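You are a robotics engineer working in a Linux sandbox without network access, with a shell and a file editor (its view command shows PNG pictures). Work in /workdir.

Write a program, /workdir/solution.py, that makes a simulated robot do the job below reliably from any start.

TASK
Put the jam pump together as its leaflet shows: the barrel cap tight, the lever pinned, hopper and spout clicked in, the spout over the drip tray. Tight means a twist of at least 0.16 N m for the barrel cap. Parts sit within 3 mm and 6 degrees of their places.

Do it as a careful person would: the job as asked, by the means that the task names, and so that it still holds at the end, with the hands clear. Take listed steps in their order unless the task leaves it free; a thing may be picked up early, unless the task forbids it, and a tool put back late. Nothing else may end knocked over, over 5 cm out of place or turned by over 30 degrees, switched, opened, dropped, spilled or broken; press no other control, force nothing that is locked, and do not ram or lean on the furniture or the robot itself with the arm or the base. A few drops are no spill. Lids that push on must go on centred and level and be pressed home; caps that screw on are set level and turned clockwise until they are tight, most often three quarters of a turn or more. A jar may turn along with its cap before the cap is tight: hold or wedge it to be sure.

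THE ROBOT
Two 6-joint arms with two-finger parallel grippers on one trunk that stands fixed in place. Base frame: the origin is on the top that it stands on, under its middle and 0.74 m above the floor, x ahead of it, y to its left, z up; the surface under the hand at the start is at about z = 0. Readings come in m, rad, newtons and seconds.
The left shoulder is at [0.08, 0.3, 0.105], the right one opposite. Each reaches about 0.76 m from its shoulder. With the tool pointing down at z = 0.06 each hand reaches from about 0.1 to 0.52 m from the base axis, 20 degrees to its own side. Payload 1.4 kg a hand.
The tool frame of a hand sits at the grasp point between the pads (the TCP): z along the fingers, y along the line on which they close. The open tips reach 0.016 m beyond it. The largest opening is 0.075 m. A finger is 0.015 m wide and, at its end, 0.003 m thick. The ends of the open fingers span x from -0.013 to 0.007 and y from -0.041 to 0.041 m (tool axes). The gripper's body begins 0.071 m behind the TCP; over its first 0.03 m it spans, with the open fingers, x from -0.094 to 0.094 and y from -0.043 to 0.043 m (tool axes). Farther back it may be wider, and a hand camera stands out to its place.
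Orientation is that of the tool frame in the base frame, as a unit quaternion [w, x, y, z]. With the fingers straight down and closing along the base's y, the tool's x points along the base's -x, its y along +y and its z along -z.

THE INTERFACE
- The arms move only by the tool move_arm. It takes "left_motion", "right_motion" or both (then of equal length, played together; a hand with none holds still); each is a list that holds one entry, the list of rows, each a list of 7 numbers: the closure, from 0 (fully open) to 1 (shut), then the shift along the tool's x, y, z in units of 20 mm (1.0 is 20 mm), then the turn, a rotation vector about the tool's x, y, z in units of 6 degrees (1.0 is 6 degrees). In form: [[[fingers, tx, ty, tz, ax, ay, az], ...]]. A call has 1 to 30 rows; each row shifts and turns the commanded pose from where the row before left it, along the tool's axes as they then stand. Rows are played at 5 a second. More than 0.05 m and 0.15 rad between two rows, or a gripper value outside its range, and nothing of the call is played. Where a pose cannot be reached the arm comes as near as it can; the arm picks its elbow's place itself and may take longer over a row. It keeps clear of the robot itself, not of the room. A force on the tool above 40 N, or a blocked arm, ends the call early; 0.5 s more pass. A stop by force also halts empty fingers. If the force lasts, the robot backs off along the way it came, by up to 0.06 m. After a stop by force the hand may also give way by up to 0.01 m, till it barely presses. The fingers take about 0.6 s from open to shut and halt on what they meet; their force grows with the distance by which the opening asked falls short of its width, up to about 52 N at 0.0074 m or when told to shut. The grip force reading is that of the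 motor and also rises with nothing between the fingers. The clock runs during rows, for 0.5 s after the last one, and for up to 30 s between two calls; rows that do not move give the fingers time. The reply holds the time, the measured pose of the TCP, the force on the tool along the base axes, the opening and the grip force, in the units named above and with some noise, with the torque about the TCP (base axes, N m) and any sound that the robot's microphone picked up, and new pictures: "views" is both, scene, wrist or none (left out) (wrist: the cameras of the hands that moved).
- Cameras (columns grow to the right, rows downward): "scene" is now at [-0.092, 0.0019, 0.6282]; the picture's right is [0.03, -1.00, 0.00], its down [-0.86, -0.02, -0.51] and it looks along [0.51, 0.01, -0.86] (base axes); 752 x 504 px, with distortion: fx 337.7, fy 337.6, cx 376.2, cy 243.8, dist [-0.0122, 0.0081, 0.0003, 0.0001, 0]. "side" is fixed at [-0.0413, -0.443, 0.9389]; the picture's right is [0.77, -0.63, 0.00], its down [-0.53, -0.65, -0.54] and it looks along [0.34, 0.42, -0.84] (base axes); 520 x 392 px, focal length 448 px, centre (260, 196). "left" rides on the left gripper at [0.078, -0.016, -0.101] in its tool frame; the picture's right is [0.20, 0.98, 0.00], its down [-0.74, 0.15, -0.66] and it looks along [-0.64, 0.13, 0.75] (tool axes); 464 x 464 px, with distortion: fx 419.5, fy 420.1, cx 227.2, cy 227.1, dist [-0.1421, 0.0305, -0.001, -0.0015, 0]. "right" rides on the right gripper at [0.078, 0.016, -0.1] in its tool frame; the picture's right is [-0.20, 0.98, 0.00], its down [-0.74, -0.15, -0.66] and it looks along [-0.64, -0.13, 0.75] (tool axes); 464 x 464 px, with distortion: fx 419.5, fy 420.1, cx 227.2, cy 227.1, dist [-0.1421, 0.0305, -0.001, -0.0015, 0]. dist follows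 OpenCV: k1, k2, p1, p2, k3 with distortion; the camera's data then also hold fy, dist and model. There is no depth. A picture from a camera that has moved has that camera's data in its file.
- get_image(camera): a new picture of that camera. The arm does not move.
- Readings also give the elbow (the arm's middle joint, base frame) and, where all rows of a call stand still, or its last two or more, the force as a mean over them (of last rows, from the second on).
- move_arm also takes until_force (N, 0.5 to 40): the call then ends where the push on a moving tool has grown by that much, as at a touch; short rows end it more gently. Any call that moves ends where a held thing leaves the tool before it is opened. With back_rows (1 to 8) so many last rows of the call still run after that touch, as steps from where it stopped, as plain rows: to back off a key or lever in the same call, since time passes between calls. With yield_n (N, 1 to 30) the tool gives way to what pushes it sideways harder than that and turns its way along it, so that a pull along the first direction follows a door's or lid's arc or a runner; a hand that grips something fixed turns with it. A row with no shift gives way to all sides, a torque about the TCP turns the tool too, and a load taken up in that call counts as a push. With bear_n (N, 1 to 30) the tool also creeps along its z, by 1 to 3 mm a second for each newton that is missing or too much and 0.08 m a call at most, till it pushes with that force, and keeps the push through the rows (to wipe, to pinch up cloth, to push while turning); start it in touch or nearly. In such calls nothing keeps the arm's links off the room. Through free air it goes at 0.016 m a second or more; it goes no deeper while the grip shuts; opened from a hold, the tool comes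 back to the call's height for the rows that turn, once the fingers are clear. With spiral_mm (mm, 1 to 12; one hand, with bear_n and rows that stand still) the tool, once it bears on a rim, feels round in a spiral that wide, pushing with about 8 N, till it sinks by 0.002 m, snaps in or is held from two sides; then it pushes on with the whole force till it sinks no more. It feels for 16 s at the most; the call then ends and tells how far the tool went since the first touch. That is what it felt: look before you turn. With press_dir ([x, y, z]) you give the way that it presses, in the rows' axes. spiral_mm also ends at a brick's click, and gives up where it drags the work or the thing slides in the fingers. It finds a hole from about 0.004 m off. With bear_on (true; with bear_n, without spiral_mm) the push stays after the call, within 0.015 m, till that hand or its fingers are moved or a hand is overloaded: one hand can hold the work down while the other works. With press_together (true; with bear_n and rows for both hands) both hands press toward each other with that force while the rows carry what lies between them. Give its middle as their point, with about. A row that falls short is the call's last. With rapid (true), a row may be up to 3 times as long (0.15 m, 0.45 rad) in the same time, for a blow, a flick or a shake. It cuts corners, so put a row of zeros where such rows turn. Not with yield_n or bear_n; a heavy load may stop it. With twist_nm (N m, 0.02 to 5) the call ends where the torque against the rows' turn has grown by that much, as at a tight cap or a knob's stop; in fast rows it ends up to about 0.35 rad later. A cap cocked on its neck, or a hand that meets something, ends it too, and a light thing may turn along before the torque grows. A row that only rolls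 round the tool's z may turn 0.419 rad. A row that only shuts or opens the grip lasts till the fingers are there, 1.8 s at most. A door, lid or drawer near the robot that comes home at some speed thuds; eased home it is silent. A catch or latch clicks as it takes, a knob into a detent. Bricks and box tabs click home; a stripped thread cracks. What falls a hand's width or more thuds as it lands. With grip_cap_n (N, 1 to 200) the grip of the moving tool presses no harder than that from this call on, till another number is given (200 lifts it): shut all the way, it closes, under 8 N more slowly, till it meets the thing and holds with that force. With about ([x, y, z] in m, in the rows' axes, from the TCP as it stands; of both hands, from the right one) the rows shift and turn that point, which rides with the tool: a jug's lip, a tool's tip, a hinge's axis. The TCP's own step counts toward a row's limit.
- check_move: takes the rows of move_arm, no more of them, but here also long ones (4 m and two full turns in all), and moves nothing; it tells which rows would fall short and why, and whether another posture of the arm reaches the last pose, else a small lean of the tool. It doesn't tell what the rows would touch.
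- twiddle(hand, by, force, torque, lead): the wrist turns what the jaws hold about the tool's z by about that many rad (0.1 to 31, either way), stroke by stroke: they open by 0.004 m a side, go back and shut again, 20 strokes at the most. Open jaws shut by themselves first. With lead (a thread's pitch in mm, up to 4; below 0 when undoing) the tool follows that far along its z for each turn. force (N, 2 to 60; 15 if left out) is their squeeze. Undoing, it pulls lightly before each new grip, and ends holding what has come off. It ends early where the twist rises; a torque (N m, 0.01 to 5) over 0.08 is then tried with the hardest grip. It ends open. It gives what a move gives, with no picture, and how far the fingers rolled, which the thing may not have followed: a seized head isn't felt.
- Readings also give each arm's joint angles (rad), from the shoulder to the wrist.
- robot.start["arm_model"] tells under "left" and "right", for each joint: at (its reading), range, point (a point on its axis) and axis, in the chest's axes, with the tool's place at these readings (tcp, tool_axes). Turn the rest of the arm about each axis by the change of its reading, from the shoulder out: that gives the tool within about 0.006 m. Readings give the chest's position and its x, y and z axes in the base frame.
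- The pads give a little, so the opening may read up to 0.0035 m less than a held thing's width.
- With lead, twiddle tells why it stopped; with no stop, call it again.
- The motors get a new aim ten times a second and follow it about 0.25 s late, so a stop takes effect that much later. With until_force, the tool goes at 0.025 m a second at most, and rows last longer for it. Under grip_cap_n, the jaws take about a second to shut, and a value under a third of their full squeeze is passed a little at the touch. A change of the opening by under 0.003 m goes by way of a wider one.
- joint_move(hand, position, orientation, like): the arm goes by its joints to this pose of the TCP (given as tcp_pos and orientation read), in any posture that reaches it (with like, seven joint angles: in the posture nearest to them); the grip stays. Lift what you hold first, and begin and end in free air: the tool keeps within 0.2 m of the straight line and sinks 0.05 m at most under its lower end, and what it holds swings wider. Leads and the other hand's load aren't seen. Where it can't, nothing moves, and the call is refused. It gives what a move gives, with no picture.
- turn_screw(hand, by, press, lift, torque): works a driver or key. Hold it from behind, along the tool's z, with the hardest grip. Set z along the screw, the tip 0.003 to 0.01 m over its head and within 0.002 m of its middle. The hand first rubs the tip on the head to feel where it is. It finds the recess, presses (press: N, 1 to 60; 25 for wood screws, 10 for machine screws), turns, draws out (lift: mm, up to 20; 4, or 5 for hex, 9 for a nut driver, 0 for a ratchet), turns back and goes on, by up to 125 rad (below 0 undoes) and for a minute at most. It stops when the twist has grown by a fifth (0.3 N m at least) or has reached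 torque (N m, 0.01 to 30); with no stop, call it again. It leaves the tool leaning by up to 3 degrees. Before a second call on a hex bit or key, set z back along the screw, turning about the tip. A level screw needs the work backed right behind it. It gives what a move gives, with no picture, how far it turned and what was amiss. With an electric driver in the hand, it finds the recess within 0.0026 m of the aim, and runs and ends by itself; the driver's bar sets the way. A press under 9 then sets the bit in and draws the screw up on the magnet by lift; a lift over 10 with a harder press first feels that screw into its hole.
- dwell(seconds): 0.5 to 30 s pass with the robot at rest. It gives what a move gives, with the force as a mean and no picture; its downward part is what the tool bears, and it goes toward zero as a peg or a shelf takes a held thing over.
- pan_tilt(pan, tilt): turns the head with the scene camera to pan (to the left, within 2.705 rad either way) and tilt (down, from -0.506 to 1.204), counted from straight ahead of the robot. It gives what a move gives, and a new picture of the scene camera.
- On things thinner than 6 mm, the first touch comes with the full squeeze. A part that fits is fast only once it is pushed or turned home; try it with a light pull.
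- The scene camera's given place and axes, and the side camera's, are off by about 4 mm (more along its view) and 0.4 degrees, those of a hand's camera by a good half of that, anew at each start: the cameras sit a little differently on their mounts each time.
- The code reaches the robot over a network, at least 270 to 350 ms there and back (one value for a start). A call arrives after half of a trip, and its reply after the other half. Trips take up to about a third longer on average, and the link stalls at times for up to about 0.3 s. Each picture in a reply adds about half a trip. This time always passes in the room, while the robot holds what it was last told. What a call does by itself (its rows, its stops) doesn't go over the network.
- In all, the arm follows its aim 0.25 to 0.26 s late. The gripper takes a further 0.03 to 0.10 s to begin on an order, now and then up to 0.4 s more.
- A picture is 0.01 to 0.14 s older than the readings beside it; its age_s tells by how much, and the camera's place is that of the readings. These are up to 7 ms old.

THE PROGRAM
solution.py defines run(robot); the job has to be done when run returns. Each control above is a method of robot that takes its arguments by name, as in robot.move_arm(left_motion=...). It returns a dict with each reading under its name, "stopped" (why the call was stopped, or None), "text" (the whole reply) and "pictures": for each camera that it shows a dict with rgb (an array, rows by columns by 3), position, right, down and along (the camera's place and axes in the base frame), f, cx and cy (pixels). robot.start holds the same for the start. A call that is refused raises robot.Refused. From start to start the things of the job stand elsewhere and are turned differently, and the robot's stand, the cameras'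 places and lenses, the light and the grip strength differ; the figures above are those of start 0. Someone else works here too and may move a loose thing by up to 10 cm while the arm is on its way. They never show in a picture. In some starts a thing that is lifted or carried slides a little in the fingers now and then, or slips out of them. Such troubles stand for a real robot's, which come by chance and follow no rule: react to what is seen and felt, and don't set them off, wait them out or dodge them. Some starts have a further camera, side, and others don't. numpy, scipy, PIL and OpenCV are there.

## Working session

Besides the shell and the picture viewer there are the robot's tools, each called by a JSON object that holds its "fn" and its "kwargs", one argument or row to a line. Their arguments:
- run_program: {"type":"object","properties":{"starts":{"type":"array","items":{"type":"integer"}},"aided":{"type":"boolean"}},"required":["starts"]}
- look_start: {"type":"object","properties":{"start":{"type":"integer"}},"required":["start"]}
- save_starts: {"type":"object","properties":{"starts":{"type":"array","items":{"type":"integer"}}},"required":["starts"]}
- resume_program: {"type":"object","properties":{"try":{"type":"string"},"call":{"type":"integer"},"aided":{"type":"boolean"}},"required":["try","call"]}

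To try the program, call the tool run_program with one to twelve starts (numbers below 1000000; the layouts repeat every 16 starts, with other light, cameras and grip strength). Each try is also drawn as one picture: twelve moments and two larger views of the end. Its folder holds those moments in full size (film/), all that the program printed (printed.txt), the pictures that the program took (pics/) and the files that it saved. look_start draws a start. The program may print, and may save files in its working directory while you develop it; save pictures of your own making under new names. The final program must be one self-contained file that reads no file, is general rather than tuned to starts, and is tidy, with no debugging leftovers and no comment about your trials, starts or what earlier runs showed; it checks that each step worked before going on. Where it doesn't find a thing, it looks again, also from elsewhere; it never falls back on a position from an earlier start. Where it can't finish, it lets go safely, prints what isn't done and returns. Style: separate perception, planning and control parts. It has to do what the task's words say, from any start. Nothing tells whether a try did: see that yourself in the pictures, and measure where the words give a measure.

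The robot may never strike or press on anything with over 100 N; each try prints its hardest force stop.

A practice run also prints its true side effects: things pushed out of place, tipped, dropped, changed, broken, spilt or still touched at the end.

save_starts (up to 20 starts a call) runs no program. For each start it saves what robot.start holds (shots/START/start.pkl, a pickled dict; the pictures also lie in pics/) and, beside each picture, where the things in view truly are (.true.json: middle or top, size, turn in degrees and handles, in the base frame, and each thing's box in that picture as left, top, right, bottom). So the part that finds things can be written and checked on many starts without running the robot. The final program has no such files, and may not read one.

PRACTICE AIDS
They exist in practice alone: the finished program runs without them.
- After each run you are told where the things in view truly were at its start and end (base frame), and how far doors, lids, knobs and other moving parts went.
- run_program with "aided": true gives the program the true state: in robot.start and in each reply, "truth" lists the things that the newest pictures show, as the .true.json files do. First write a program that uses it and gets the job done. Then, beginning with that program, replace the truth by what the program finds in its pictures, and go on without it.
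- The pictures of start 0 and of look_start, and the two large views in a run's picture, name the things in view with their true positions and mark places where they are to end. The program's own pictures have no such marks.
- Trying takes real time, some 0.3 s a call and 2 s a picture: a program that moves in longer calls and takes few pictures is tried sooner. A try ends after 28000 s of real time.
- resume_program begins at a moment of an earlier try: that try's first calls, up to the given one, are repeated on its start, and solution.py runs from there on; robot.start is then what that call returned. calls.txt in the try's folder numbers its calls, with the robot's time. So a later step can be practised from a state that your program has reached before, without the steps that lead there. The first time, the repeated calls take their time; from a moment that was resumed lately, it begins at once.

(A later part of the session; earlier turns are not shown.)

```bash
cd /workdir && cat src/24_body.py src/30_edges.py src/32_belief.py
```

```text
# ======================================================================================
# The robot's body as spheres (written in mm)
# ======================================================================================

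CAMERA_MOUNT = {"left": exp6(np.array([0.0781, -0.0161, -0.1006, -0.5994, -0.4877, 1.304])),
                "right": exp6(np.array([0.0781, 0.0163, -0.0996, -0.514, -0.633, 1.6898]))}
FULL_OPENING = 0.075
FINGER_SLICES = ((16, -7.5, 6.5, 2.1), (0, -19.5, 7.4, 4.3), (-14, -30, 8, 6.3), (-32, -43, 8.5, 13.5),
                 (-52, -60, 9, 21.5), (-62, -68, 9, 25))  # z, back and front x, and thickness at the front


def _chain(link, a, b, radius, count, spreads=0):
    return [(link, *point, radius, spreads) for point in np.linspace(a, b, count)]


def _arm_spheres(hand):
    """Rows of link, centre, radius and the share of the opening by which the sphere moves along y."""
    rows = []
    for sign in (-1, 1):
        for z, back, front, thick in FINGER_SLICES:
            rows += _chain(6, (front - thick / 2, sign * thick / 2, z - (thick / 2 if z > 0 else 0)),
                           (back + thick / 4, sign * thick / 4, z - (thick / 2 if z > 0 else 0)), thick / 2, 3, sign / 2)
        rows += _chain(6, (-10, sign * 22, -66), (-60, sign * 22, -66), 9, 3, sign / 2)
    fingers = len(rows)
    for y in (-33, 0, 33):
        rows += _chain(6, (-8, y, -80), (-78, y, -80), 15, 4)
    rows += _chain(6, (-44, 0, -105), (-44, 0, -180), 32, 4) + _chain(6, (-84, 0, -100), (-84, 0, -100), 19, 1)
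    rows += _chain(6, (0, 0, -118), (60, 12 * SIDE[hand], -120), 11, 4)
    rows += _chain(6, (84, 16 * SIDE[hand], -107), (84, 16 * SIDE[hand], -107), 19, 1)
    hand_end = len(rows)
    for angle in np.arange(6) * math.pi / 3:
        rows += _chain(3, (-78, 18 * math.cos(angle), 74 + 18 * math.sin(angle)), (0, 0, 0), 15, 1)
    rows += _chain(3, (-50, 0, 74), (-40, 0, 30), 36, 2) + _chain(3, (0, 0, 0), (0, 0, 0), 38, 1)
    rows += _chain(2, (-60, 0, 210), (-60, 0, 100), 33, 4)
    forearm_end = len(rows)
    rows += _chain(2, (-55, 0, 55), (0, 0, 0), 48, 3) + _chain(1, (0, 0, 215), (0, 0, 45), 37, 6)
    rows += _chain(0, (20, 0, 105), (10, 0, 70), 46, 2) + _chain(0, (0, 0, 30), (0, 0, 30), 46, 1)
    rows = np.array(rows)
    return rows[:, 0].astype(int), rows[:, 1:4] * MM, rows[:, 4] * MM, rows[:, 5], (fingers, hand_end, forearm_end)


ARM_SPHERES = {hand: _arm_spheres(hand) for hand in HANDS}
FINGERS_END, HAND_END, FOREARM_END = ARM_SPHERES["left"][4]
SPHERE_RADII = ARM_SPHERES["left"][2]
OUTER_SPHERES = np.r_[0:FINGERS_END:7, FINGERS_END:HAND_END]


def arm_spheres(hand, frames, opening):
    """Centres (..., spheres, 3) for link frames (..., 7, 4, 4)."""
    links, centres, _, spreads, _ = ARM_SPHERES[hand]
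    centres = centres + np.outer(spreads * opening, EY)
    out = np.empty(frames.shape[:-3] + centres.shape)
    for link in np.unique(links):
        frame = frames[..., link, :, :]
        out[..., links == link, :] = centres[links == link] @ frame[..., :3, :3].swapaxes(-1, -2) + frame[..., None, :3, 3]
    return out


def gripper_shape(opening):
    """A hand as solids in its tool frame."""
    s = Shape()
    heights = (16, 8, 0, -8, -16, -27, -39, -50, -61)
    z, *profile = np.transpose(FINGER_SLICES[::-1])
    for sign in (-1, 1):
        for high, low in zip(heights, heights[1:]):
            back, front, thick = (np.interp(low, z, column) for column in profile)
            s.box(back, front, *sorted(sign * (opening / 2 / MM + np.array([0, thick]))), low, high)
    s.box(-70, 9, -opening / 2 / MM - 30, opening / 2 / MM + 30, -75, -58)
    s.box(-92, 6, -47, 47, -95, -66)
    s.cylinder((-44, 0, -90), (-44, 0, -195), 32)
    s.box(-103, 70, -22, 22, -131, -95)
    s.box(65, 103, -35, 35, -126, -88)
    return s


def stand_shape():
    """The head's mast and the plates that the arms stand on."""
    s = Shape()
    s.cylinder((0, 0, 0), (0, 0, 75), 47)
    s.cylinder((0, 0, 60), (-140, 0, 560), 24)
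    s.cylinder((-130, 0, 540), (-130, 0, 700), 75)
    for y in (-300, 300):
        s.box(22, 100, y - 102, y + 102, 0, 8)
    return s


STAND = stand_shape()


# ======================================================================================
# Perception, part 1: pictures, and fitting shapes to their edges
# ======================================================================================

MAP_BORDER = 110


class Picture:
    """One picture with its lens and the camera's place as the robot reads it."""

    def __init__(self, data, camera=None):
        self.camera = camera
        self.rgb = np.asarray(data["rgb"])[..., :3]
        self.height, self.width = self.rgb.shape[:2]
        self.focal = np.array([data["f"], data.get("fy", data["f"])])
        self.centre = np.array([data["cx"], data["cy"]])
        self.dist = np.array(data.get("dist", np.zeros(5)), float)
        axes = np.array([data["right"], data["down"], data["along"]]).T
        self.frame = pose(data["position"], Rotation.from_matrix(axes).as_matrix())
        self.blocked = np.zeros(self.rgb.shape[:2], bool)
        self.tone = cv2.GaussianBlur(np.log(self.rgb.astype(np.float32) + 22), (0, 0), 0.7)
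        self._edge_maps = None

    def project(self, points):
        """Pixels of points that are given in the camera's axes."""
        depth = np.maximum(points[..., 2], 1e-3)
        x, y = np.clip(points[..., 0] / depth, -1.5, 1.5), np.clip(points[..., 1] / depth, -1.5, 1.5)
        k1, k2, p1, p2, _ = self.dist
        r2 = x * x + y * y
        gain = 1 + r2 * (k1 + k2 * r2)
        return np.stack([x * gain + 2 * p1 * x * y + p2 * (r2 + 2 * x * x),
                         y * gain + p1 * (r2 + 2 * y * y) + 2 * p2 * x * y], -1) * self.focal + self.centre

    def rays(self, pixels):
        """Directions, in the camera's axes, of pixels."""
        matrix = np.array([[self.focal[0], 0, self.centre[0]], [0, self.focal[1], self.centre[1]], [0, 0, 1]])
        flat = cv2.undistortPoints(np.asarray(pixels, float).reshape(-1, 1, 2), matrix, self.dist)[:, 0]
        return np.c_[flat, np.ones(len(flat))]

    def shows(self, pixels, border=3):
        """Which pixels lie in the picture and are not covered by the hand."""
        size = np.array([self.width, self.height])
        inside = ((pixels >= border) & (pixels <= size - 1 - border)).all(-1)
        index = np.clip(np.rint(pixels).astype(int), 0, size - 1)
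        return inside & ~self.blocked[index[..., 1], index[..., 0]]

    def forget_edges(self):
        self._edge_maps = None

    def edge_maps(self):
        """Edge strength, from 0 to 1, across each of eight directions, with an empty border."""
        if self._edge_maps is None:
            gx = cv2.Sobel(self.tone, cv2.CV_32F, 1, 0, scale=0.125)
            gy = cv2.Sobel(self.tone, cv2.CV_32F, 0, 1, scale=0.125)
            xx, yy, xy = (gx * gx).mean(2), (gy * gy).mean(2), (gx * gy).mean(2)
            size = strength(np.sqrt(xx + yy)) * ~self.blocked
            maps = []
            for angle in np.arange(8) * math.pi / 8:
                c, s = math.cos(angle), math.sin(angle)
                share = (c * c * xx + 2 * c * s * xy + s * s * yy) / (xx + yy + 1e-9)
                maps.append((size * share ** 3).astype(np.float32))
            self._edge_maps = np.pad(maps, ((0, 0), (MAP_BORDER, MAP_BORDER), (MAP_BORDER, MAP_BORDER)))
        return self._edge_maps


def strength(gradient):
    return gradient ** 2 / (gradient ** 2 + 0.022 ** 2)


def seen_edges(picture, shape, placed, others=()):
    """The shape's visible edge points, with their pixels and normals, when it is placed so in the camera's axes."""
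    back = inv(placed)
    points, tangents = shape.edges_from(back[:3, 3])
    local = apply(placed, points)
    pixels = picture.project(local)
    ahead = picture.project(apply(placed, points + 1e-4 * tangents)) - pixels
    length = np.linalg.norm(ahead, axis=1)
    keep = picture.shows(pixels) & (local[:, 2] > 0.02) & (length * local[:, 2] > 0.2e-4 * picture.focal[0])
    keep[keep] = ~shape.hides(points[keep], back[:3, 3], -0.5 * MM)
    for other, other_placed, grow in others:
        other_back = inv(other_placed)
        keep[keep] = ~other.hides(apply(other_back, local[keep]), other_back[:3, 3], grow)
    normals = np.c_[-ahead[keep, 1], ahead[keep, 0]] / length[keep, None]
    return points[keep], pixels[keep], normals, keep


def nearest_edges(picture, pixels, normals, sigma):
    """For each pixel the offset along its normal to the likeliest edge, and that edge's weight."""
    steps = np.arange(-math.ceil(5 * sigma) - 3, math.ceil(5 * sigma) + 4) * 0.5
    profile = 0
    for slide in (-1.2, 0.0, 1.2):
        base = pixels + slide * np.c_[normals[:, 1], -normals[:, 0]]
        grid = (base[:, None] + steps[None, :, None] * normals[:, None]).astype(np.float32)
        profile = profile + cv2.remap(picture.tone, grid, None, cv2.INTER_LINEAR, borderMode=cv2.BORDER_REPLICATE)
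    slope = np.sqrt(((profile[:, 3:] - profile[:, :-3]) ** 2).mean(2)) / 4.5
    steps = steps[:-3] + 0.75
    before, here, after = slope[:, :-2], slope[:, 1:-1], slope[:, 2:]
    offset = steps[1:-1] + 0.25 * (before - after) / np.minimum(before - 2 * here + after, -1e-9)
    weight = np.where((here >= before) & (here > after), strength(here) * np.exp(-0.5 * (offset / sigma) ** 2), 0)
    best = weight.argmax(1)
    rows = np.arange(len(pixels))
    found = weight[rows, best] > 0
    return np.where(found, offset[rows, best], 0), weight[rows, best]


def edge_jacobian(picture, placed, points, normals):
    """How far each edge pixel moves along its normal for a small motion of the shape in its own axes."""
    local = apply(placed, points)
    pixels = picture.project(local)
    slope = np.stack([((picture.project(local + 1e-5 * axis) - pixels) * normals).sum(1) for axis in np.eye(3)], 1)
    slope = slope @ placed[:3, :3] / 1e-5
    return np.c_[slope, np.cross(points, slope)]


class Fit:
    """A shape's pose in the camera's axes, what the picture tells about it, and how well the edges agree."""

    def __init__(self, placed, information, support, count):
        self.placed, self.information, self.support, self.count = placed, information, support, count
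        self.surprise = 0.0


def refine(picture, shape, start, expected, covariance, others=(), sigmas=(3, 3, 2, 2, 1.4, 1.0, 1.0)):
    """Pulls the shape onto the edges near start, held back by a prior on its pose."""
    placed, prior = start, np.linalg.inv(covariance)
    information, support, count = np.zeros((6, 6)), 0.0, 0
    for sigma in sigmas:
        points, pixels, normals, _ = seen_edges(picture, shape, placed, others)
        count = len(points)
        if count < 8:
            return Fit(placed, np.zeros((6, 6)), 0.0, count)
        offset, weight = nearest_edges(picture, pixels, normals, sigma)
        jacobian = edge_jacobian(picture, placed, points, normals)
        weighted = jacobian.T * weight / (1.0 + count / 150)
        information = weighted @ jacobian
        step = np.linalg.solve(information + prior, weighted @ offset + prior @ log6(inv(placed) @ expected))
        placed, support = placed @ exp6(step), weight.mean()
    return Fit(placed, information, support, count)


def slide_over(plane, pixels, reach, most=300):
    """The mean of a bordered map under the pixels, for each shift of them by up to reach."""
    total = np.zeros((2 * reach + 1, 2 * reach + 1), np.float32)
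    pick = np.linspace(0, len(pixels) - 1, min(len(pixels), most)).astype(int)
    for k, (x, y) in zip(pick, np.rint(pixels[pick]).astype(int) + MAP_BORDER - reach):
        total += plane(k)[y:y + 2 * reach + 1, x:x + 2 * reach + 1]
    return total / max(len(pick), 1)


def best_shifts(picture, shape, placed, reach, others=(), count=3, bonus=0.0):
    """The best (score, pose) when the shape's outline is slid over the picture by up to reach pixels."""
    points, pixels, normals, _ = seen_edges(picture, shape, placed, others)
    if len(points) < 8:
        return []
    maps = picture.edge_maps()
    bins = np.rint(np.arctan2(normals[:, 1], normals[:, 0]) * 8 / math.pi).astype(int) % 8
    score = cv2.GaussianBlur(slide_over(lambda k: maps[bins[k]], pixels, reach) + bonus, (0, 0), 1.0)
    rows, columns = np.nonzero(score == ndimage.maximum_filter(score, 7))
    middle = apply(placed, points.mean(0))
    pixel, out = picture.project(middle), []
    for k in np.argsort(-score[rows, columns])[:count]:
        ray = picture.rays(pixel + (columns[k] - reach, rows[k] - reach))[0]
        out.append((float(score[rows[k], columns[k]]), shifted(placed, ray * middle[2] - middle)))
    return out


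def start_poses(picture, shape, expected, covariance, others):
    """Poses that cover the ways in which the outline may be deformed, and how far it may be shifted in pixels."""
    points, pixels, _, _ = seen_edges(picture, shape, expected, others)
    if len(points) < 8:
        return [], 0
    root = np.linalg.cholesky(covariance)
    moved = np.array([picture.project(apply(expected @ exp6(column), points)) - pixels for column in root.T])
    slide = moved.mean(1)
    ways, sizes, _ = np.linalg.svd((moved - slide[:, None]).reshape(6, -1) / math.sqrt(len(points)), full_matrices=False)
    counts = np.minimum(np.floor(sizes[:3] / 1.1), (3, 2, 1))
    grid = itertools.product(*(np.arange(-n, n + 1) * 2.6 / (n + 0.5) for n in counts))
    reach = min(MAP_BORDER, int(3.2 * np.linalg.norm(slide, 2)) + 5)
    return [expected @ exp6(root @ ways[:, :3] @ np.array(g)) for g in grid], reach


def locate(picture, shape, expected, covariance, others=()):
    """The best fit of a shape whose pose in the camera's axes is roughly known; None if it is out of view."""
    starts, reach = start_poses(picture, shape, expected, covariance, others)
    if not starts:
        return None
    found = sorted((hit for start in starts for hit in best_shifts(picture, shape, start, reach, others)),
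                   key=lambda hit: -hit[0])
    prior = np.linalg.inv(covariance)
    fits = [refine(picture, shape, start, expected, covariance, others)
            for start in [expected] + [placed for _, placed in found[:3]]]
    most = max(fit.count for fit in fits) + 1
    for fit in fits:
        offset = log6(inv(expected) @ fit.placed)
        fit.surprise = math.sqrt(offset @ prior @ offset)
    return max(fits, key=lambda fit: fit.support * (fit.count / most) ** 0.3 - 0.004 * fit.surprise ** 2)


# ======================================================================================
# Perception, part 2: a Kalman filter over the arms' errors, the cameras' mounts and the things' poses
# ======================================================================================

OFFSET, SLOP, FLEX, ROOT = slice(0, 6), slice(6, 12), slice(12, 18), slice(18, 24)
SLOP_SPREAD = np.array([0.13, 0.07, 0.09, 0.1, 0.1, 0.12]) * DEG


def on_table(shift, angle):
    """Covariance of a thing that stands on the table, from mm and degrees."""
    return spread(np.array([shift, shift, 0.15]), np.array([0.05, 0.05, angle]))


class ArmModel:
    """Where an arm truly is for given joint readings."""

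    def __init__(self, hand, errors):
        self.hand, self.offsets, self.flex = hand, errors[OFFSET] + errors[SLOP], errors[FLEX]
        foot = pose(arm_root(hand))
        self.root = foot @ exp6(errors[ROOT]) @ inv(foot)

    def torques(self, q):
        return gravity_torques(self.hand, link_frames(self.hand, q))

    def frames(self, q, load=0.0):
        return self.root @ link_frames(self.hand, q + self.offsets + self.flex * (self.torques(q) + load))

    def tool(self, q, load=0.0):
        return self.frames(q, load)[..., 6, :, :]

    def joints(self, tool, load=0.0):
        """The readings that put the tool at these true poses; NaN where there are none."""
        q = inverse(self.hand, inv(self.root) @ tool) - self.offsets
        return q - self.flex * (self.torques(q) + load)


def arm_prior(hand):
    """Mean and covariance of an arm's errors; in a usual posture they nearly cancel at the fingertips."""
    mean = np.zeros(24)
    mean[FLEX] = np.array([0, 0.035, 0.08, 0.4, 0.7, 0]) * DEG
    root = np.diag(np.r_[np.array([0.8, 0.8, 1.3, 3.2, 1.8, 2.6]) * DEG, SLOP_SPREAD,
                         np.array([0.01, 0.025, 0.06, 0.15, 0.3, 0.01]) * DEG,
                         np.array([5, 5, 4]) * MM, np.array([0.5, 0.6, 0.02]) * DEG])
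    frames = link_frames(hand, np.array([0.3, 0.45, 1.45, 1.2, 0, 0]))
    root[18:21, OFFSET] = -arm_jacobian(hand, frames, frames[6, :3, 3])[:3] @ root[OFFSET, OFFSET]
    return mean, root @ root.T


class Belief:
    """Each thing hangs on a parent: the room (None), a hand or another thing."""

    def __init__(self):
        self.mean, self.covariance = np.zeros(0), np.zeros((0, 0))
        self.slots, self.parents, self.nominal = {}, {}, {}
        self.joints, self.openings = {}, dict.fromkeys(HANDS, FULL_OPENING)
        for hand in HANDS:
            self._reset(hand, *arm_prior(hand))
            self.put(hand + " camera", hand, CAMERA_MOUNT[hand], spread(np.array([1.8, 1.8, 2.5]), 0.25))
        self.put("head", None, pose(), spread(0.01, 0.001))
        self.put("scene camera", "head", pose(), spread(np.array([3.5, 3.5, 5]), 0.4))

    def _reset(self, name, mean, covariance):
        if name not in self.slots:
            self.slots[name] = slice(len(self.mean), len(self.mean) + len(mean))
            self.mean, self.covariance = np.r_[self.mean, mean], np.pad(self.covariance, (0, len(mean)))
        slot = self.slots[name]
        self.covariance[slot], self.covariance[:, slot] = 0, 0
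        self.mean[slot], self.covariance[slot, slot] = mean, covariance

    def put(self, name, parent, frame, covariance):
        self._reset(name, np.zeros(6), covariance)
        self.parents[name], self.nominal[name] = parent, frame

    def forget(self, name):
        self.parents.pop(name, None)

    def loosen(self, name, covariance):
        self.covariance[self.slots[name], self.slots[name]] += covariance

    def things(self):
        return [name for name in SHAPES if name in self.parents]

    def held(self, hand):
        return next((name for name in self.things() if self.parents[name] == hand), None)

    def arm(self, hand):
        return ArmModel(hand, self.mean[self.slots[hand]].copy())

    def read(self, hand, q):
        """Takes new joint readings; the joints' play is drawn anew as far as they have moved."""
        moved = np.abs(q - self.joints.get(hand, q)).max()
        self.joints[hand] = q
        if moved > 0.2 * DEG:
            kept = 0.9 * math.exp(-moved / 0.5)
            index = np.arange(len(self.mean))[self.slots[hand]][SLOP]
            self.mean[index] *= kept
            self.covariance[index] *= kept
            self.covariance[:, index] *= kept
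            self.covariance[index, index] += (1 - kept ** 2) * SLOP_SPREAD ** 2

    def local(self, name):
        return self.nominal[name] @ exp6(self.mean[self.slots[name]])

    def where(self, name):
        if name is None:
            return pose()
        if name in HANDS:
            return self.arm(name).tool(self.joints[name])
        return self.where(self.parents[name]) @ self.local(name)

    def _linearise(self, name, joints):
        """A pose in the room, and its small motion in the room's axes for a change of the state."""
        if name is None:
            return pose(), np.zeros((6, len(self.mean)))
        if name in HANDS:
            model, jacobian = self.arm(name), np.zeros((6, len(self.mean)))
            frames = model.frames(joints[name])
            twists = arm_jacobian(name, frames, np.zeros(3))
            jacobian[:, self.slots[name]] = np.c_[twists, twists, twists * model.torques(joints[name]),
                                                  adjoint(pose(arm_root(name)))]
            return frames[6], jacobian
        parent, jacobian = self._linearise(self.parents[name], joints)
        frame = parent @ self.local(name)
        jacobian[:, self.slots[name]] += adjoint(frame)
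        return frame, jacobian

    def relative(self, viewer, name, joints=None):
        """A thing's pose as seen from a viewer, and its small motion in its own axes for a change of the state."""
        joints = {**self.joints, **(joints or {})}
        (eye, eye_jacobian), (frame, jacobian) = self._linearise(viewer, joints), self._linearise(name, joints)
        return inv(eye) @ frame, adjoint(inv(frame)) @ (jacobian - eye_jacobian)

    def expect(self, viewer, name, joints=None):
        placed, jacobian = self.relative(viewer, name, joints)
        return placed, jacobian @ self.covariance @ jacobian.T

    def update(self, camera, name, fit, floor):
        """Takes in a fit that was made with this belief, widened by floor, as its prior."""
        before = self.mean.copy()
        for _ in range(3):
            placed, jacobian = self.relative(camera, name)
            cross = self.covariance @ jacobian.T
            expected = jacobian @ cross + floor
            surprise = log6(inv(placed) @ fit.placed) + jacobian @ (self.mean - before)
            self.mean = before + cross @ np.linalg.solve(expected, surprise)
        shrink = cross @ np.linalg.solve(fit.information @ expected + np.eye(6), fit.information) @ cross.T
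        self.covariance -= (shrink + shrink.T) / 2
```

```bash
cd /workdir && cat src/34_tracking.py src/36_finding.py
```

```text
# ======================================================================================
# Perception, part 3: following known things in new pictures
# ======================================================================================

LEAST_SUPPORT = 0.56
FAINT = {"spout": 0.12}  # so much less is asked of a part that mirrors the table


def finger_shape():
    """The sharp edges of the open fingers, as the hand's own camera sees them."""
    s = Shape(1.5)
    for sign in (-1, 1):
        inner = sign * FULL_OPENING / 2 / MM
        tip, knee = (6.35, inner + 2.07 * sign, 16), (8.06, inner + 6.24 * sign, -13.95)
        s.line(tip, knee, trim=2)
        s.line(knee, (9, inner + 20.95 * sign, -51.55), trim=4)
        s.line(tip, (6.35, inner, 16), trim=0.3)
        s.line((6.35, inner, 16), (-7.56, inner, 16), trim=1.5)
        s.line((-7.56, inner, 16), (-42, inner + 0.6 * sign, -30.7), trim=3)
    return s


def gripper_mask(picture, mount, opening, margin=4):
    """The pixels of a wrist picture that the fingers and their rail cover."""
    pieces = [np.array([(x, y, z) for x, z in ((12, -61), (12, -75), (-3, -61)) for y in np.linspace(-70, 70, 15)])]
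    for sign in (-1, 1):
        slices = [np.array([(x, sign * (opening / 2 / MM + y), z)
                            for x, y in ((back, 0), (front, 0), (front, thick), (back, 0.3 * thick))])
                  for z, back, front, thick in FINGER_SLICES]
        pieces += [np.r_[a, b] for a, b in zip(slices, slices[1:])]
    mask = np.zeros(picture.rgb.shape[:2], np.uint8)
    for piece in pieces:
        corners = np.rint(picture.project(apply(inv(mount), piece * MM))).astype(np.int32)
        cv2.fillConvexPoly(mask, cv2.convexHull(corners), 1)
    return cv2.dilate(mask, cv2.getStructuringElement(cv2.MORPH_ELLIPSE, (2 * margin + 1, 2 * margin + 1))) > 0


def arms_mask(picture, belief):
    """The pixels that the arms cover, but for the hand that the camera rides on."""
    mask, back = np.zeros(picture.rgb.shape[:2], np.uint8), inv(belief.where(picture.camera))
    for hand in HANDS:
        first = FOREARM_END if belief.parents[picture.camera] == hand else 0
        local = apply(back, arm_spheres(hand, belief.arm(hand).frames(belief.joints[hand]), belief.openings[hand]))
        for centre, pixel, radius in list(zip(local, picture.project(local), SPHERE_RADII))[first:]:
            if centre[2] > 0.05 and np.abs(centre[:2]).max() < 1.5 * centre[2]:
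                size = (radius + 10 * MM) * picture.focal[0] * np.linalg.norm(centre) / centre[2] ** 2
                cv2.circle(mask, tuple(int(v) for v in pixel), int(size) + 1, 1, -1)
    return mask > 0


def fit_floor(placed):
    """What a fit may be off by, however many edges agree: mostly along the line of sight."""
    sight = np.r_[inv(placed)[:3, 3], 0, 0, 0] * 0.003
    return spread(0.2, 0.12) + np.outer(sight, sight)


class Tracker:
    """Fits shapes to pictures where the belief expects them, and hands good fits back to it."""

    def __init__(self, belief):
        self.belief = belief

    def occluders(self, camera, name, placed):
        """The things that may stand between the camera and the named one."""
        back, out = inv(self.belief.where(camera)), []
        middle, radius = self._ball(name, placed)
        for other in self.belief.things():
            other_placed = back @ self.belief.where(other)
            other_middle, other_radius = self._ball(other, other_placed)
            share = np.clip(other_middle @ middle / (middle @ middle), 0, 1)
            if other != name and np.linalg.norm(other_middle - share * middle) < other_radius + share * radius:
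                out.append((SHAPES[other], other_placed, -MM if self.belief.parents[name] == other else MM))
        holder = self.belief.parents[name]
        if holder in HANDS and holder != self.belief.parents[camera]:
            out.append((gripper_shape(self.belief.openings[holder]), back @ self.belief.where(holder), MM))
        return out

    @staticmethod
    def _ball(name, placed):
        low, high = SHAPES[name].bounds
        return apply(placed, (low + high) / 2), np.linalg.norm(high - low) / 2

    def fit(self, picture, name, wider=0.0):
        expected, covariance = self.belief.expect(picture.camera, name)
        return locate(picture, SHAPES[name], expected, covariance + fit_floor(expected) + wider,
                      self.occluders(picture.camera, name, expected))

    def _accept(self, picture, name, fit, least_points, least_support):
        if fit is None or fit.count < (10 if name == "ball" else least_points) or fit.surprise > 5.5 \
                or fit.support < least_support - FAINT.get(name, 0):
            return None
        self.belief.update(picture.camera, name, fit, fit_floor(fit.placed))
        return fit

    def follow(self, picture, name, least_points=25, least_support=LEAST_SUPPORT):
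        """Returns the fit if the picture shows the thing about where it is believed to be."""
        return self._accept(picture, name, self.fit(picture, name), least_points, least_support)

    def misses(self, picture, name):
        """Whether the picture should show the thing where it is believed to be, and clearly does not."""
        fit = self.fit(picture, name)
        return bool(fit) and fit.count >= 20 and (fit.support < 0.53 - FAINT.get(name, 0) or fit.surprise > 5.5)

    def follow_held(self, picture, name, slide):
        """Follows a held part; it is taken to have slid only where that fits clearly better."""
        fit = self.fit(picture, name)
        if fit and (fit.support < 0.8 or fit.surprise > 3):
            slid = self.fit(picture, name, slide)
            if slid.support > max(fit.support + (0.07 if fit.surprise < 4 else -0.02), 0.62):
                self.belief.loosen(name, slide)
                fit = slid
        return self._accept(picture, name, fit, 25, LEAST_SUPPORT)

    def follow_all(self, picture, but=()):
        """Follows the other things that are well in view and not yet well known."""
        for name in self.belief.things():
            expected, covariance = self.belief.expect(picture.camera, name)
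            middle, _ = self._ball(name, expected)
            if name not in but and 0.05 < middle[2] < 0.45 and picture.shows(picture.project(middle)) \
                    and np.trace(covariance[:3, :3]) > (0.8 * MM) ** 2:
                self.follow(picture, name, least_points=40, least_support=0.62)

    def follow_fingers(self, picture, hand):
        """Finds how the camera sits on its mount from a picture of the fully open fingers."""
        picture.blocked = np.zeros_like(picture.blocked)
        expected, covariance = self.belief.expect(picture.camera, hand)
        floor = spread(0.3, 0.3)
        fit = locate(picture, finger_shape(), expected, covariance + floor)
        if fit and fit.support > LEAST_SUPPORT and fit.surprise < 4.5:
            self.belief.update(picture.camera, hand, fit, floor)




# ======================================================================================
# Perception, part 4: finding things anywhere on the table by their colours and outlines
# ======================================================================================

TINTS = {"red": (1.1, 0.1), "blue": (-0.8, 0.9), "gold": (0.16, -0.85), "grey": (-0.19, 0.25)}  # log R/G, B/G less wood's
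# The score at which a sighting is as likely true as false, from afar and from close by, and how far above that it is
# sure, or worth a second look.
LIKELY = {"base": (1.15, 1.15), "lid": (1.2, 1.1), "hopper": (1.0, 0.95), "lever": (1.25, 1.1), "tray": (1.22, 1.13),
          "cap": (1.2, 1.1), "piston": (1.2, 1.1), "spout": (1.25, 0.95), "pin": (1.3, 1.25), "cage": (1.2, 1.1),
          "ball": (1.55, 1.3)}
SURE, DOUBTFUL = 0.15, -0.35
BY_SIZE = ("lid", "hopper", "lever", "tray", "cap", "piston", "spout", "pin", "cage", "ball")
WORK_AREA = np.array([(-0.42, -0.55), (0.33, 0.75)])  # round the pump
CLOSE = 0.42


def lying_spread(name, frame, shift, angle):
    """Covariance, in its own axes, of a thing that may have moved on the table by so many mm and degrees."""
    upright = name in ROUND_AXIS and abs(frame[2, 2]) > 0.99
    level = adjoint(pose(rotation=frame[:3, :3].T))
    wobble = spread(0.01, 0.001) if frame[2, 2] > 0.99 else spread(0.7, np.array([2.0, 2.0, 0.01 if name in ROUND_AXIS else 2]))
    return level @ on_table(shift, 0.01 if upright else angle) @ level.T + wobble


def paint(picture, shape, placed, margin=0):
    """A canvas round the shape, with the number of the patch at each pixel counted from 1, and the canvas's corner."""
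    hulls = [picture.project(apply(placed, corners)) for _, corners in shape.patches]
    pixels = np.concatenate(hulls)
    corner = np.floor(pixels.min(0)).astype(int) - margin
    canvas = np.zeros((np.ceil(pixels.max(0)).astype(int) + margin + 1 - corner)[::-1], np.uint8)
    for number, hull in enumerate(hulls, 1):
        cv2.fillConvexPoly(canvas, cv2.convexHull(np.rint(8 * (hull - corner)).astype(np.int32)), number, shift=3)
    return canvas, corner


def pixels_of(canvas, corner):
    return np.argwhere(canvas)[:, ::-1] + corner


def grown(mask, size):
    return cv2.dilate(mask.astype(np.uint8), cv2.getStructuringElement(cv2.MORPH_ELLIPSE, (2 * size + 1,) * 2)) > 0


@dataclasses.dataclass
class Sighting:
    name: str
    frame: np.ndarray
    score: float
    eye: np.ndarray
    chance: float = 1.0

    @property
    def merit(self):
        return self.score - LIKELY[self.name][int(self.is_close)]

    @property
    def middle(self):
        return apply(self.frame, np.mean(SHAPES[self.name].bounds, 0))

    @property
    def is_close(self):
        return np.linalg.norm(self.eye - self.middle) < CLOSE

    def agrees(self, other):
        return self.name == other.name and np.linalg.norm(self.middle - other.middle) < 0.02


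class Search:
    """One picture made ready for finding things: what is known is masked, the rest is sorted by colour."""

    def __init__(self, picture, camera, area, known):
        self.picture, self.camera, self.back = copy.copy(picture), camera, inv(camera)
        self.picture.forget_edges()
        grid = np.moveaxis(np.mgrid[:picture.height, :picture.width][::-1], 0, -1)
        self.ground = self.at_height(grid.reshape(-1, 2), 0.0).reshape(*grid.shape[:2], 3)
        self.on_table = ((self.ground[..., :2] > area[0]) & (self.ground[..., :2] < area[1])).all(-1)
        for shape, frame in known:
            self.cover(shape, frame)
        self.maps = self._colour_maps()

    def at_height(self, pixels, height):
        rays = self.picture.rays(pixels) @ self.camera[:3, :3].T
        return self.camera[:3, 3] + rays * (self.camera[2, 3] - height) / np.maximum(-rays[:, 2:], 1e-3)

    def cover(self, shape, frame):
        """Masks a thing whose place is known."""
        canvas = np.zeros(self.picture.blocked.shape, np.uint8)
        for _, corners in shape.patches:
            local = apply(self.back @ frame, corners)
            ends = np.concatenate([local + share * (local[:, None] - local) for share in np.linspace(0, 0.5, 6)])
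            ends = ends.reshape(-1, 3)[ends.reshape(-1, 3)[:, 2] > 0.12]
            if len(ends):
                cv2.fillConvexPoly(canvas, cv2.convexHull(np.rint(self.picture.project(ends)).astype(np.int32)), 1)
        self.picture.blocked = self.picture.blocked | grown(canvas, 2)
        self.picture.forget_edges()

    @property
    def open_table(self):
        return self.on_table & ~self.picture.blocked

    def _colour_maps(self):
        """For each colour, how much each pixel has of it, judged against the wood near by."""
        red, green, blue = np.moveaxis(cv2.GaussianBlur(np.log(self.picture.rgb + np.float32(8)), (0, 0), 0.6), -1, 0)
        tint = np.dstack([red - green, blue - green, green])
        usual = self.open_table & (np.abs(tint[..., :2] - (0.21, -0.34)) < 0.2).all(-1)
        tint -= np.median(tint[usual], 0) if usual.sum() > 500 else (0.21, -0.34, 4.8)
        wood = (usual & (np.linalg.norm(tint[..., :2], axis=-1) < 0.13)).astype(np.float32)[..., None]
        tint -= cv2.GaussianBlur(tint * wood, (0, 0), 15) / (cv2.GaussianBlur(wood, (0, 0), 15)[..., None] + 0.05)
        maps = {}
        for colour, usual in TINTS.items():
            share = tint[..., :2] @ usual / np.dot(usual, usual)
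            aside = np.linalg.norm(tint[..., :2] - share[..., None] * usual, axis=-1)
            maps[colour] = np.clip((share - 0.22) / 0.33, 0, 1) * np.clip(2 - aside / (0.04 + 0.25 * np.abs(share) * np.hypot(*usual)), 0, 1)
        maps["grey"] *= 1 - maps["blue"]
        maps["black"] = np.clip((-tint[..., 2] - 0.6) / 0.5, 0, 1) * (1 - maps["blue"]) * (1 - maps["red"])
        return {colour: np.pad(plane.astype(np.float32), MAP_BORDER) for colour, plane in maps.items()}

    def blobs(self, colours):
        """The pixels of each patch of these colours on the open table."""
        inner = (slice(MAP_BORDER, -MAP_BORDER),) * 2
        mask = (np.max([self.maps[colour][inner] for colour in colours], 0) > 0.6) & self.open_table
        labels, _ = ndimage.label(grown(mask, 2))
        return [pixels_of((labels[box] == k) & mask[box], (box[1].start, box[0].start))
                for k, box in enumerate(ndimage.find_objects(labels), 1)]

    def _colours(self, shape, placed, reach=0):
        """How well the colours agree, for each shift by up to reach pixels, and the share of the shape in view."""
        margin = max(3, int(0.005 * self.picture.focal[0] / placed[2, 3]))
        canvas, corner = paint(self.picture, shape, placed, margin)
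        outside, scores, weights = ~grown(canvas, 1), [np.full((2 * reach + 1,) * 2, 0.4)], [0.5]
        for colour in {colour for colour, _ in shape.patches} - {None}:
            mask = np.isin(canvas, [k for k, (own, _) in enumerate(shape.patches, 1) if own == colour])
            inside, round_it = (pixels_of(part, corner) for part in (mask, grown(mask, margin) & outside))
            inside, round_it = (part[self.picture.shows(part, 0)] for part in (inside, round_it))
            scores.append(slide_over(lambda _: self.maps[colour], inside, reach, 60)
                          - 1.5 * slide_over(lambda _: self.maps[colour], round_it, reach, 60))
            weights.append(math.sqrt(len(inside)))
        return np.average(scores, 0, weights), self.picture.shows(pixels_of(canvas, corner), 0).mean()

    def judge(self, name, frame, shift=3.0, angle=6.0):
        """Fits a thing near a pose on the table, and scores its edges and colours; None if too little of it shows."""
        placed, covariance = self.back @ frame, lying_spread(name, frame, shift, angle)
        if placed[2, 3] < 0.03 or self._colours(SHAPES[name], placed)[1] < 0.3:
            return None
        fit = locate(self.picture, SHAPES[name], placed, covariance)
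        if fit is None:
            return None
        colours, shown = self._colours(SHAPES[name], fit.placed)
        score = 1.4 * fit.support + 0.6 * colours.item() - 0.9 * max(0.0, 0.92 - shown)
        return Sighting(name, self.camera @ fit.placed, score, self.camera[:3, 3])

    def _guesses(self, name, rests):
        """Scores and poses from sliding the thing, in each of its turns, over each blob of its colour and size."""
        shape, found = SHAPES[name], []
        colour = max((colour for colour, _ in shape.patches if colour), key=lambda c: c != "grey" and c != "black")
        corners = np.concatenate([corners for own, corners in shape.patches if own == colour])
        size = np.linalg.norm(np.ptp(corners, axis=0))
        for blob in self.blobs({colour, "black"} if name == "lever" else {colour}):
            centre, extent = (blob.min(0) + blob.max(0)) / 2, np.ptp(blob, axis=0).max() + 1
            scale = self.picture.focal[0] / apply(self.back, self.at_height(centre, 0.0))[0, 2]
            if not 0.12 * size < extent / scale < 2 * size + 0.1 or len(blob) < 0.004 * (size * scale) ** 2 + 3:
                continue
            reach = min(MAP_BORDER, int(max(extent / 2, 0.55 * size * scale - extent / 2)) + 3)
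            for rest in rests:
                count = 1 if name in ROUND_AXIS and abs(rest[2, 2]) > 0.99 else 36 if size > 0.1 else 24
                for yaw in np.arange(count // 2 if name == "tray" else count) * 2 * math.pi / count:
                    frame = turn(EZ, yaw) @ rest
                    middle = apply(frame, corners.mean(0))
                    frame = shifted(frame, self.at_height(centre, middle[2])[0] - middle)
                    bonus, _ = self._colours(shape, self.back @ frame, reach)
                    for score, placed in best_shifts(self.picture, shape, self.back @ frame, reach, count=1, bonus=bonus):
                        moved = apply(self.camera @ placed, corners.mean(0))
                        pixel = self.picture.project(apply(self.back, moved))
                        found.append((score, shifted(frame, self.at_height(pixel, middle[2])[0] - apply(frame, corners.mean(0)))))
        return sorted(found, key=lambda guess: -guess[0])

    def sightings(self, name, toppled=False):
        """The likeliest poses of a thing in this picture, best first."""
        tried = []
        for _, frame in self._guesses(name, [pose()] + (TOPPLED[name] if toppled else [])):
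            if len(tried) < 6 and all(gap(frame, other)[0] > 0.015 or gap(frame, other)[1] > 0.4 for other in tried):
                tried.append(frame)
        return sorted(filter(None, (self.judge(name, frame) for frame in tried)), key=lambda seen: -seen.score)

    def clutter(self):
        """Boxes round whatever else lies on the open table, the higher the larger it is."""
        inner = (slice(MAP_BORDER, -MAP_BORDER),) * 2
        mask = (np.max([plane[inner] for plane in self.maps.values()], 0) > 0.6) & self.open_table
        labels, count = ndimage.label(grown(~grown(~mask, 2), 2))
        for k in range(1, count + 1):
            middle, size, angle = cv2.minAreaRect(self.ground[labels == k][:, :2].astype(np.float32) / MM)
            if min(size) > 15:
                shape = Shape()
                shape.box(-size[0] / 2, size[0] / 2, -size[1] / 2, size[1] / 2, 0, np.clip(0.4 * min(size), 12, 65))
                yield shape, flat_pose(*np.multiply(middle, MM), angle * DEG)


class Finder:
    """Finds the parts that the belief lacks, and keeps book on where they may still be."""

    def __init__(self, belief, tracker):
        self.belief, self.tracker = belief, tracker
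        self.area, self.cells, self.chances = np.array([(-0.2, -0.8), (0.75, 0.8)]), None, None
        self.leads, self.upset, self.has_new_loss = [], set(), False

    @property
    def missing(self):
        return [name for name in BY_SIZE if name not in self.belief.parents]

    def search(self, picture):
        return Search(picture, self.belief.where(picture.camera), self.area, self._solids())

    def _adopt(self, picture, sighting):
        name, frame = sighting.name, sighting.frame
        if tilt_of(frame) < 10 * DEG:
            frame = flat_pose(*frame[:2, 3], yaw_of(frame))
        self.belief.put(name, None, frame, lying_spread(name, frame, 8, 8))
        self.tracker.follow(picture, name, least_points=10, least_support=0.3)
        self.leads = [lead for lead in self.leads if lead.name != name and np.linalg.norm(lead.middle - sighting.middle) > 0.02]

    def find_base(self, picture):
        """Looks for the pump's base, and for the leaflet that stands behind it; returns whether the base shows."""
        seen = self.search(picture).sightings("base")
        if not seen or seen[0].merit < SURE:
            return False
        self._adopt(picture, seen[0])
        middle = self.belief.where("base")[:2, 3]
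        self.belief.put("leaflet", None, flat_pose(*middle + (0.155, 0.03), 0), on_table(40, 3))
        self.area = middle + WORK_AREA
        self.cells = np.array([(x, y, 0.008) for x in np.arange(*self.area[:, 0], 0.025) for y in np.arange(*self.area[:, 1], 0.025)])
        self.cells = self.cells[np.min([np.linalg.norm(self.cells - arm_root(hand), axis=1) for hand in HANDS], 0) < 0.68]
        self._expect_near(np.r_[middle, 0], 0.35)
        return True

    def _expect_near(self, place, radius):
        self.chances = 0.01 + np.exp(-0.5 * (np.linalg.norm(self.cells - place, axis=1) / radius) ** 2)

    def lose(self, name):
        """The part is no longer where it was believed to be; it may have fallen over."""
        if name in self.belief.parents:
            self._expect_near(self.belief.where(name)[:3, 3] * (1, 1, 0), 0.1)
        self.belief.forget(name)
        self.upset.add(name)
        self.leads, self.has_new_loss = [], True

    def check(self, picture):
        """Loses each loose part that the picture does not show where it lay."""
        for name in BY_SIZE:
            if self.belief.parents.get(name, "lost") is None and self.tracker.misses(picture, name):
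                self.lose(name)

    def _convinces(self, seen):
        """One clear view is enough, or two fair ones from different places; an upset part needs a close one."""
        if not seen.is_close:
            return seen.merit > SURE and seen.name not in self.upset
        others = [lead.merit for lead in self.leads if lead.agrees(seen) and np.linalg.norm(lead.eye - seen.eye) > 0.05]
        return seen.merit > SURE or any(seen.merit + other > 0 for other in others)

    def scan(self, picture):
        """Looks for all missing parts in a picture."""
        search = self.search(picture)
        points, _ = self.targets()
        clarity = self.clarity(picture, search.camera, points)
        self.chances *= 1 - 0.9 * np.minimum(3 * clarity[:len(self.cells)], 1)
        for lead, share in zip(self.leads, clarity[len(self.cells):]):
            lead.chance *= 1 - 0.9 * share
        for name in self.missing:
            seen = search.sightings(name, name in self.upset)
            seen += filter(None, [search.judge(name, lead.frame, 6, 10) for lead in self.leads if lead.name == name][:4])
            seen = sorted((each for each in seen if each.merit > DOUBTFUL), key=lambda each: -each.score)
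            if seen and self._convinces(seen[0]):
                self._adopt(picture, seen[0])
                search.cover(SHAPES[name], self.belief.where(name))
                continue
            for each in seen[:2]:
                repeats = sum(lead.is_close for lead in self.leads if lead.agrees(each))
                each.chance = 30 * math.exp(6 * min(each.merit, 0.3)) * 0.15 ** repeats
                self.leads = sorted(self.leads + [each], key=lambda lead: -lead.score)

    def targets(self):
        """The places where a missing part may be, and their chances."""
        free = np.ones(len(self.cells), bool)
        for shape, frame in self._solids():
            free &= shape.distance(apply(inv(frame), self.cells)) > 0.008
        return np.vstack([self.cells] + [lead.middle for lead in self.leads]), \
            np.r_[self.chances * free, [lead.chance for lead in self.leads]]

    def _solids(self, but=None):
        things = [(SHAPES[name], self.belief.where(name)) for name in self.belief.things() if name != but]
        walls = [(SURROUNDINGS, self.belief.where("leaflet"))] if "leaflet" in self.belief.parents else []
        return [(STAND, pose())] + things + walls

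    def clarity(self, picture, camera, points, but=None, margin=0.008):
        """How well, from 0 to 1, such a picture shows each point when the camera is at that pose."""
        local = apply(inv(camera), points)
        shown = (local[:, 2] > 0.1) & picture.shows(picture.project(local), 30)
        for shape, frame in self._solids(but):
            back = inv(frame)
            shown[shown] = ~shape.hides(apply(back, points[shown]), apply(back, camera[:3, 3]), margin)
        distance = np.linalg.norm(local, axis=1)
        return shown * np.minimum(0.33 * camera[2, 3] / distance ** 2, 1)

    def focus(self):
        """The place round which a missing part is likeliest."""
        points, chances = self.targets()
        return points[(np.exp(-0.5 * (cdist(points, points) / 0.05) ** 2) @ chances * (chances > 0) + chances).argmax()]

    def give_up_on(self, place):
        self.chances[np.linalg.norm(self.cells - place, axis=1) < 0.05] *= 0.3
        for lead in self.leads:
            lead.chance *= 0.3 if np.linalg.norm(lead.middle - place) < 0.05 else 1.0

    def shows_ball(self, picture):
        """Whether the red of the ball shows in the pump's neck."""
        search = Search(picture, self.belief.where(picture.camera), self.area, [])
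        x, y = np.rint(picture.project(apply(search.back @ self.belief.where("base"), np.r_[NECK, 74] * MM))).astype(int) + MAP_BORDER
        return (search.maps["red"][y - 12:y + 13, x - 12:x + 13] > 0.6).sum() > 40
```

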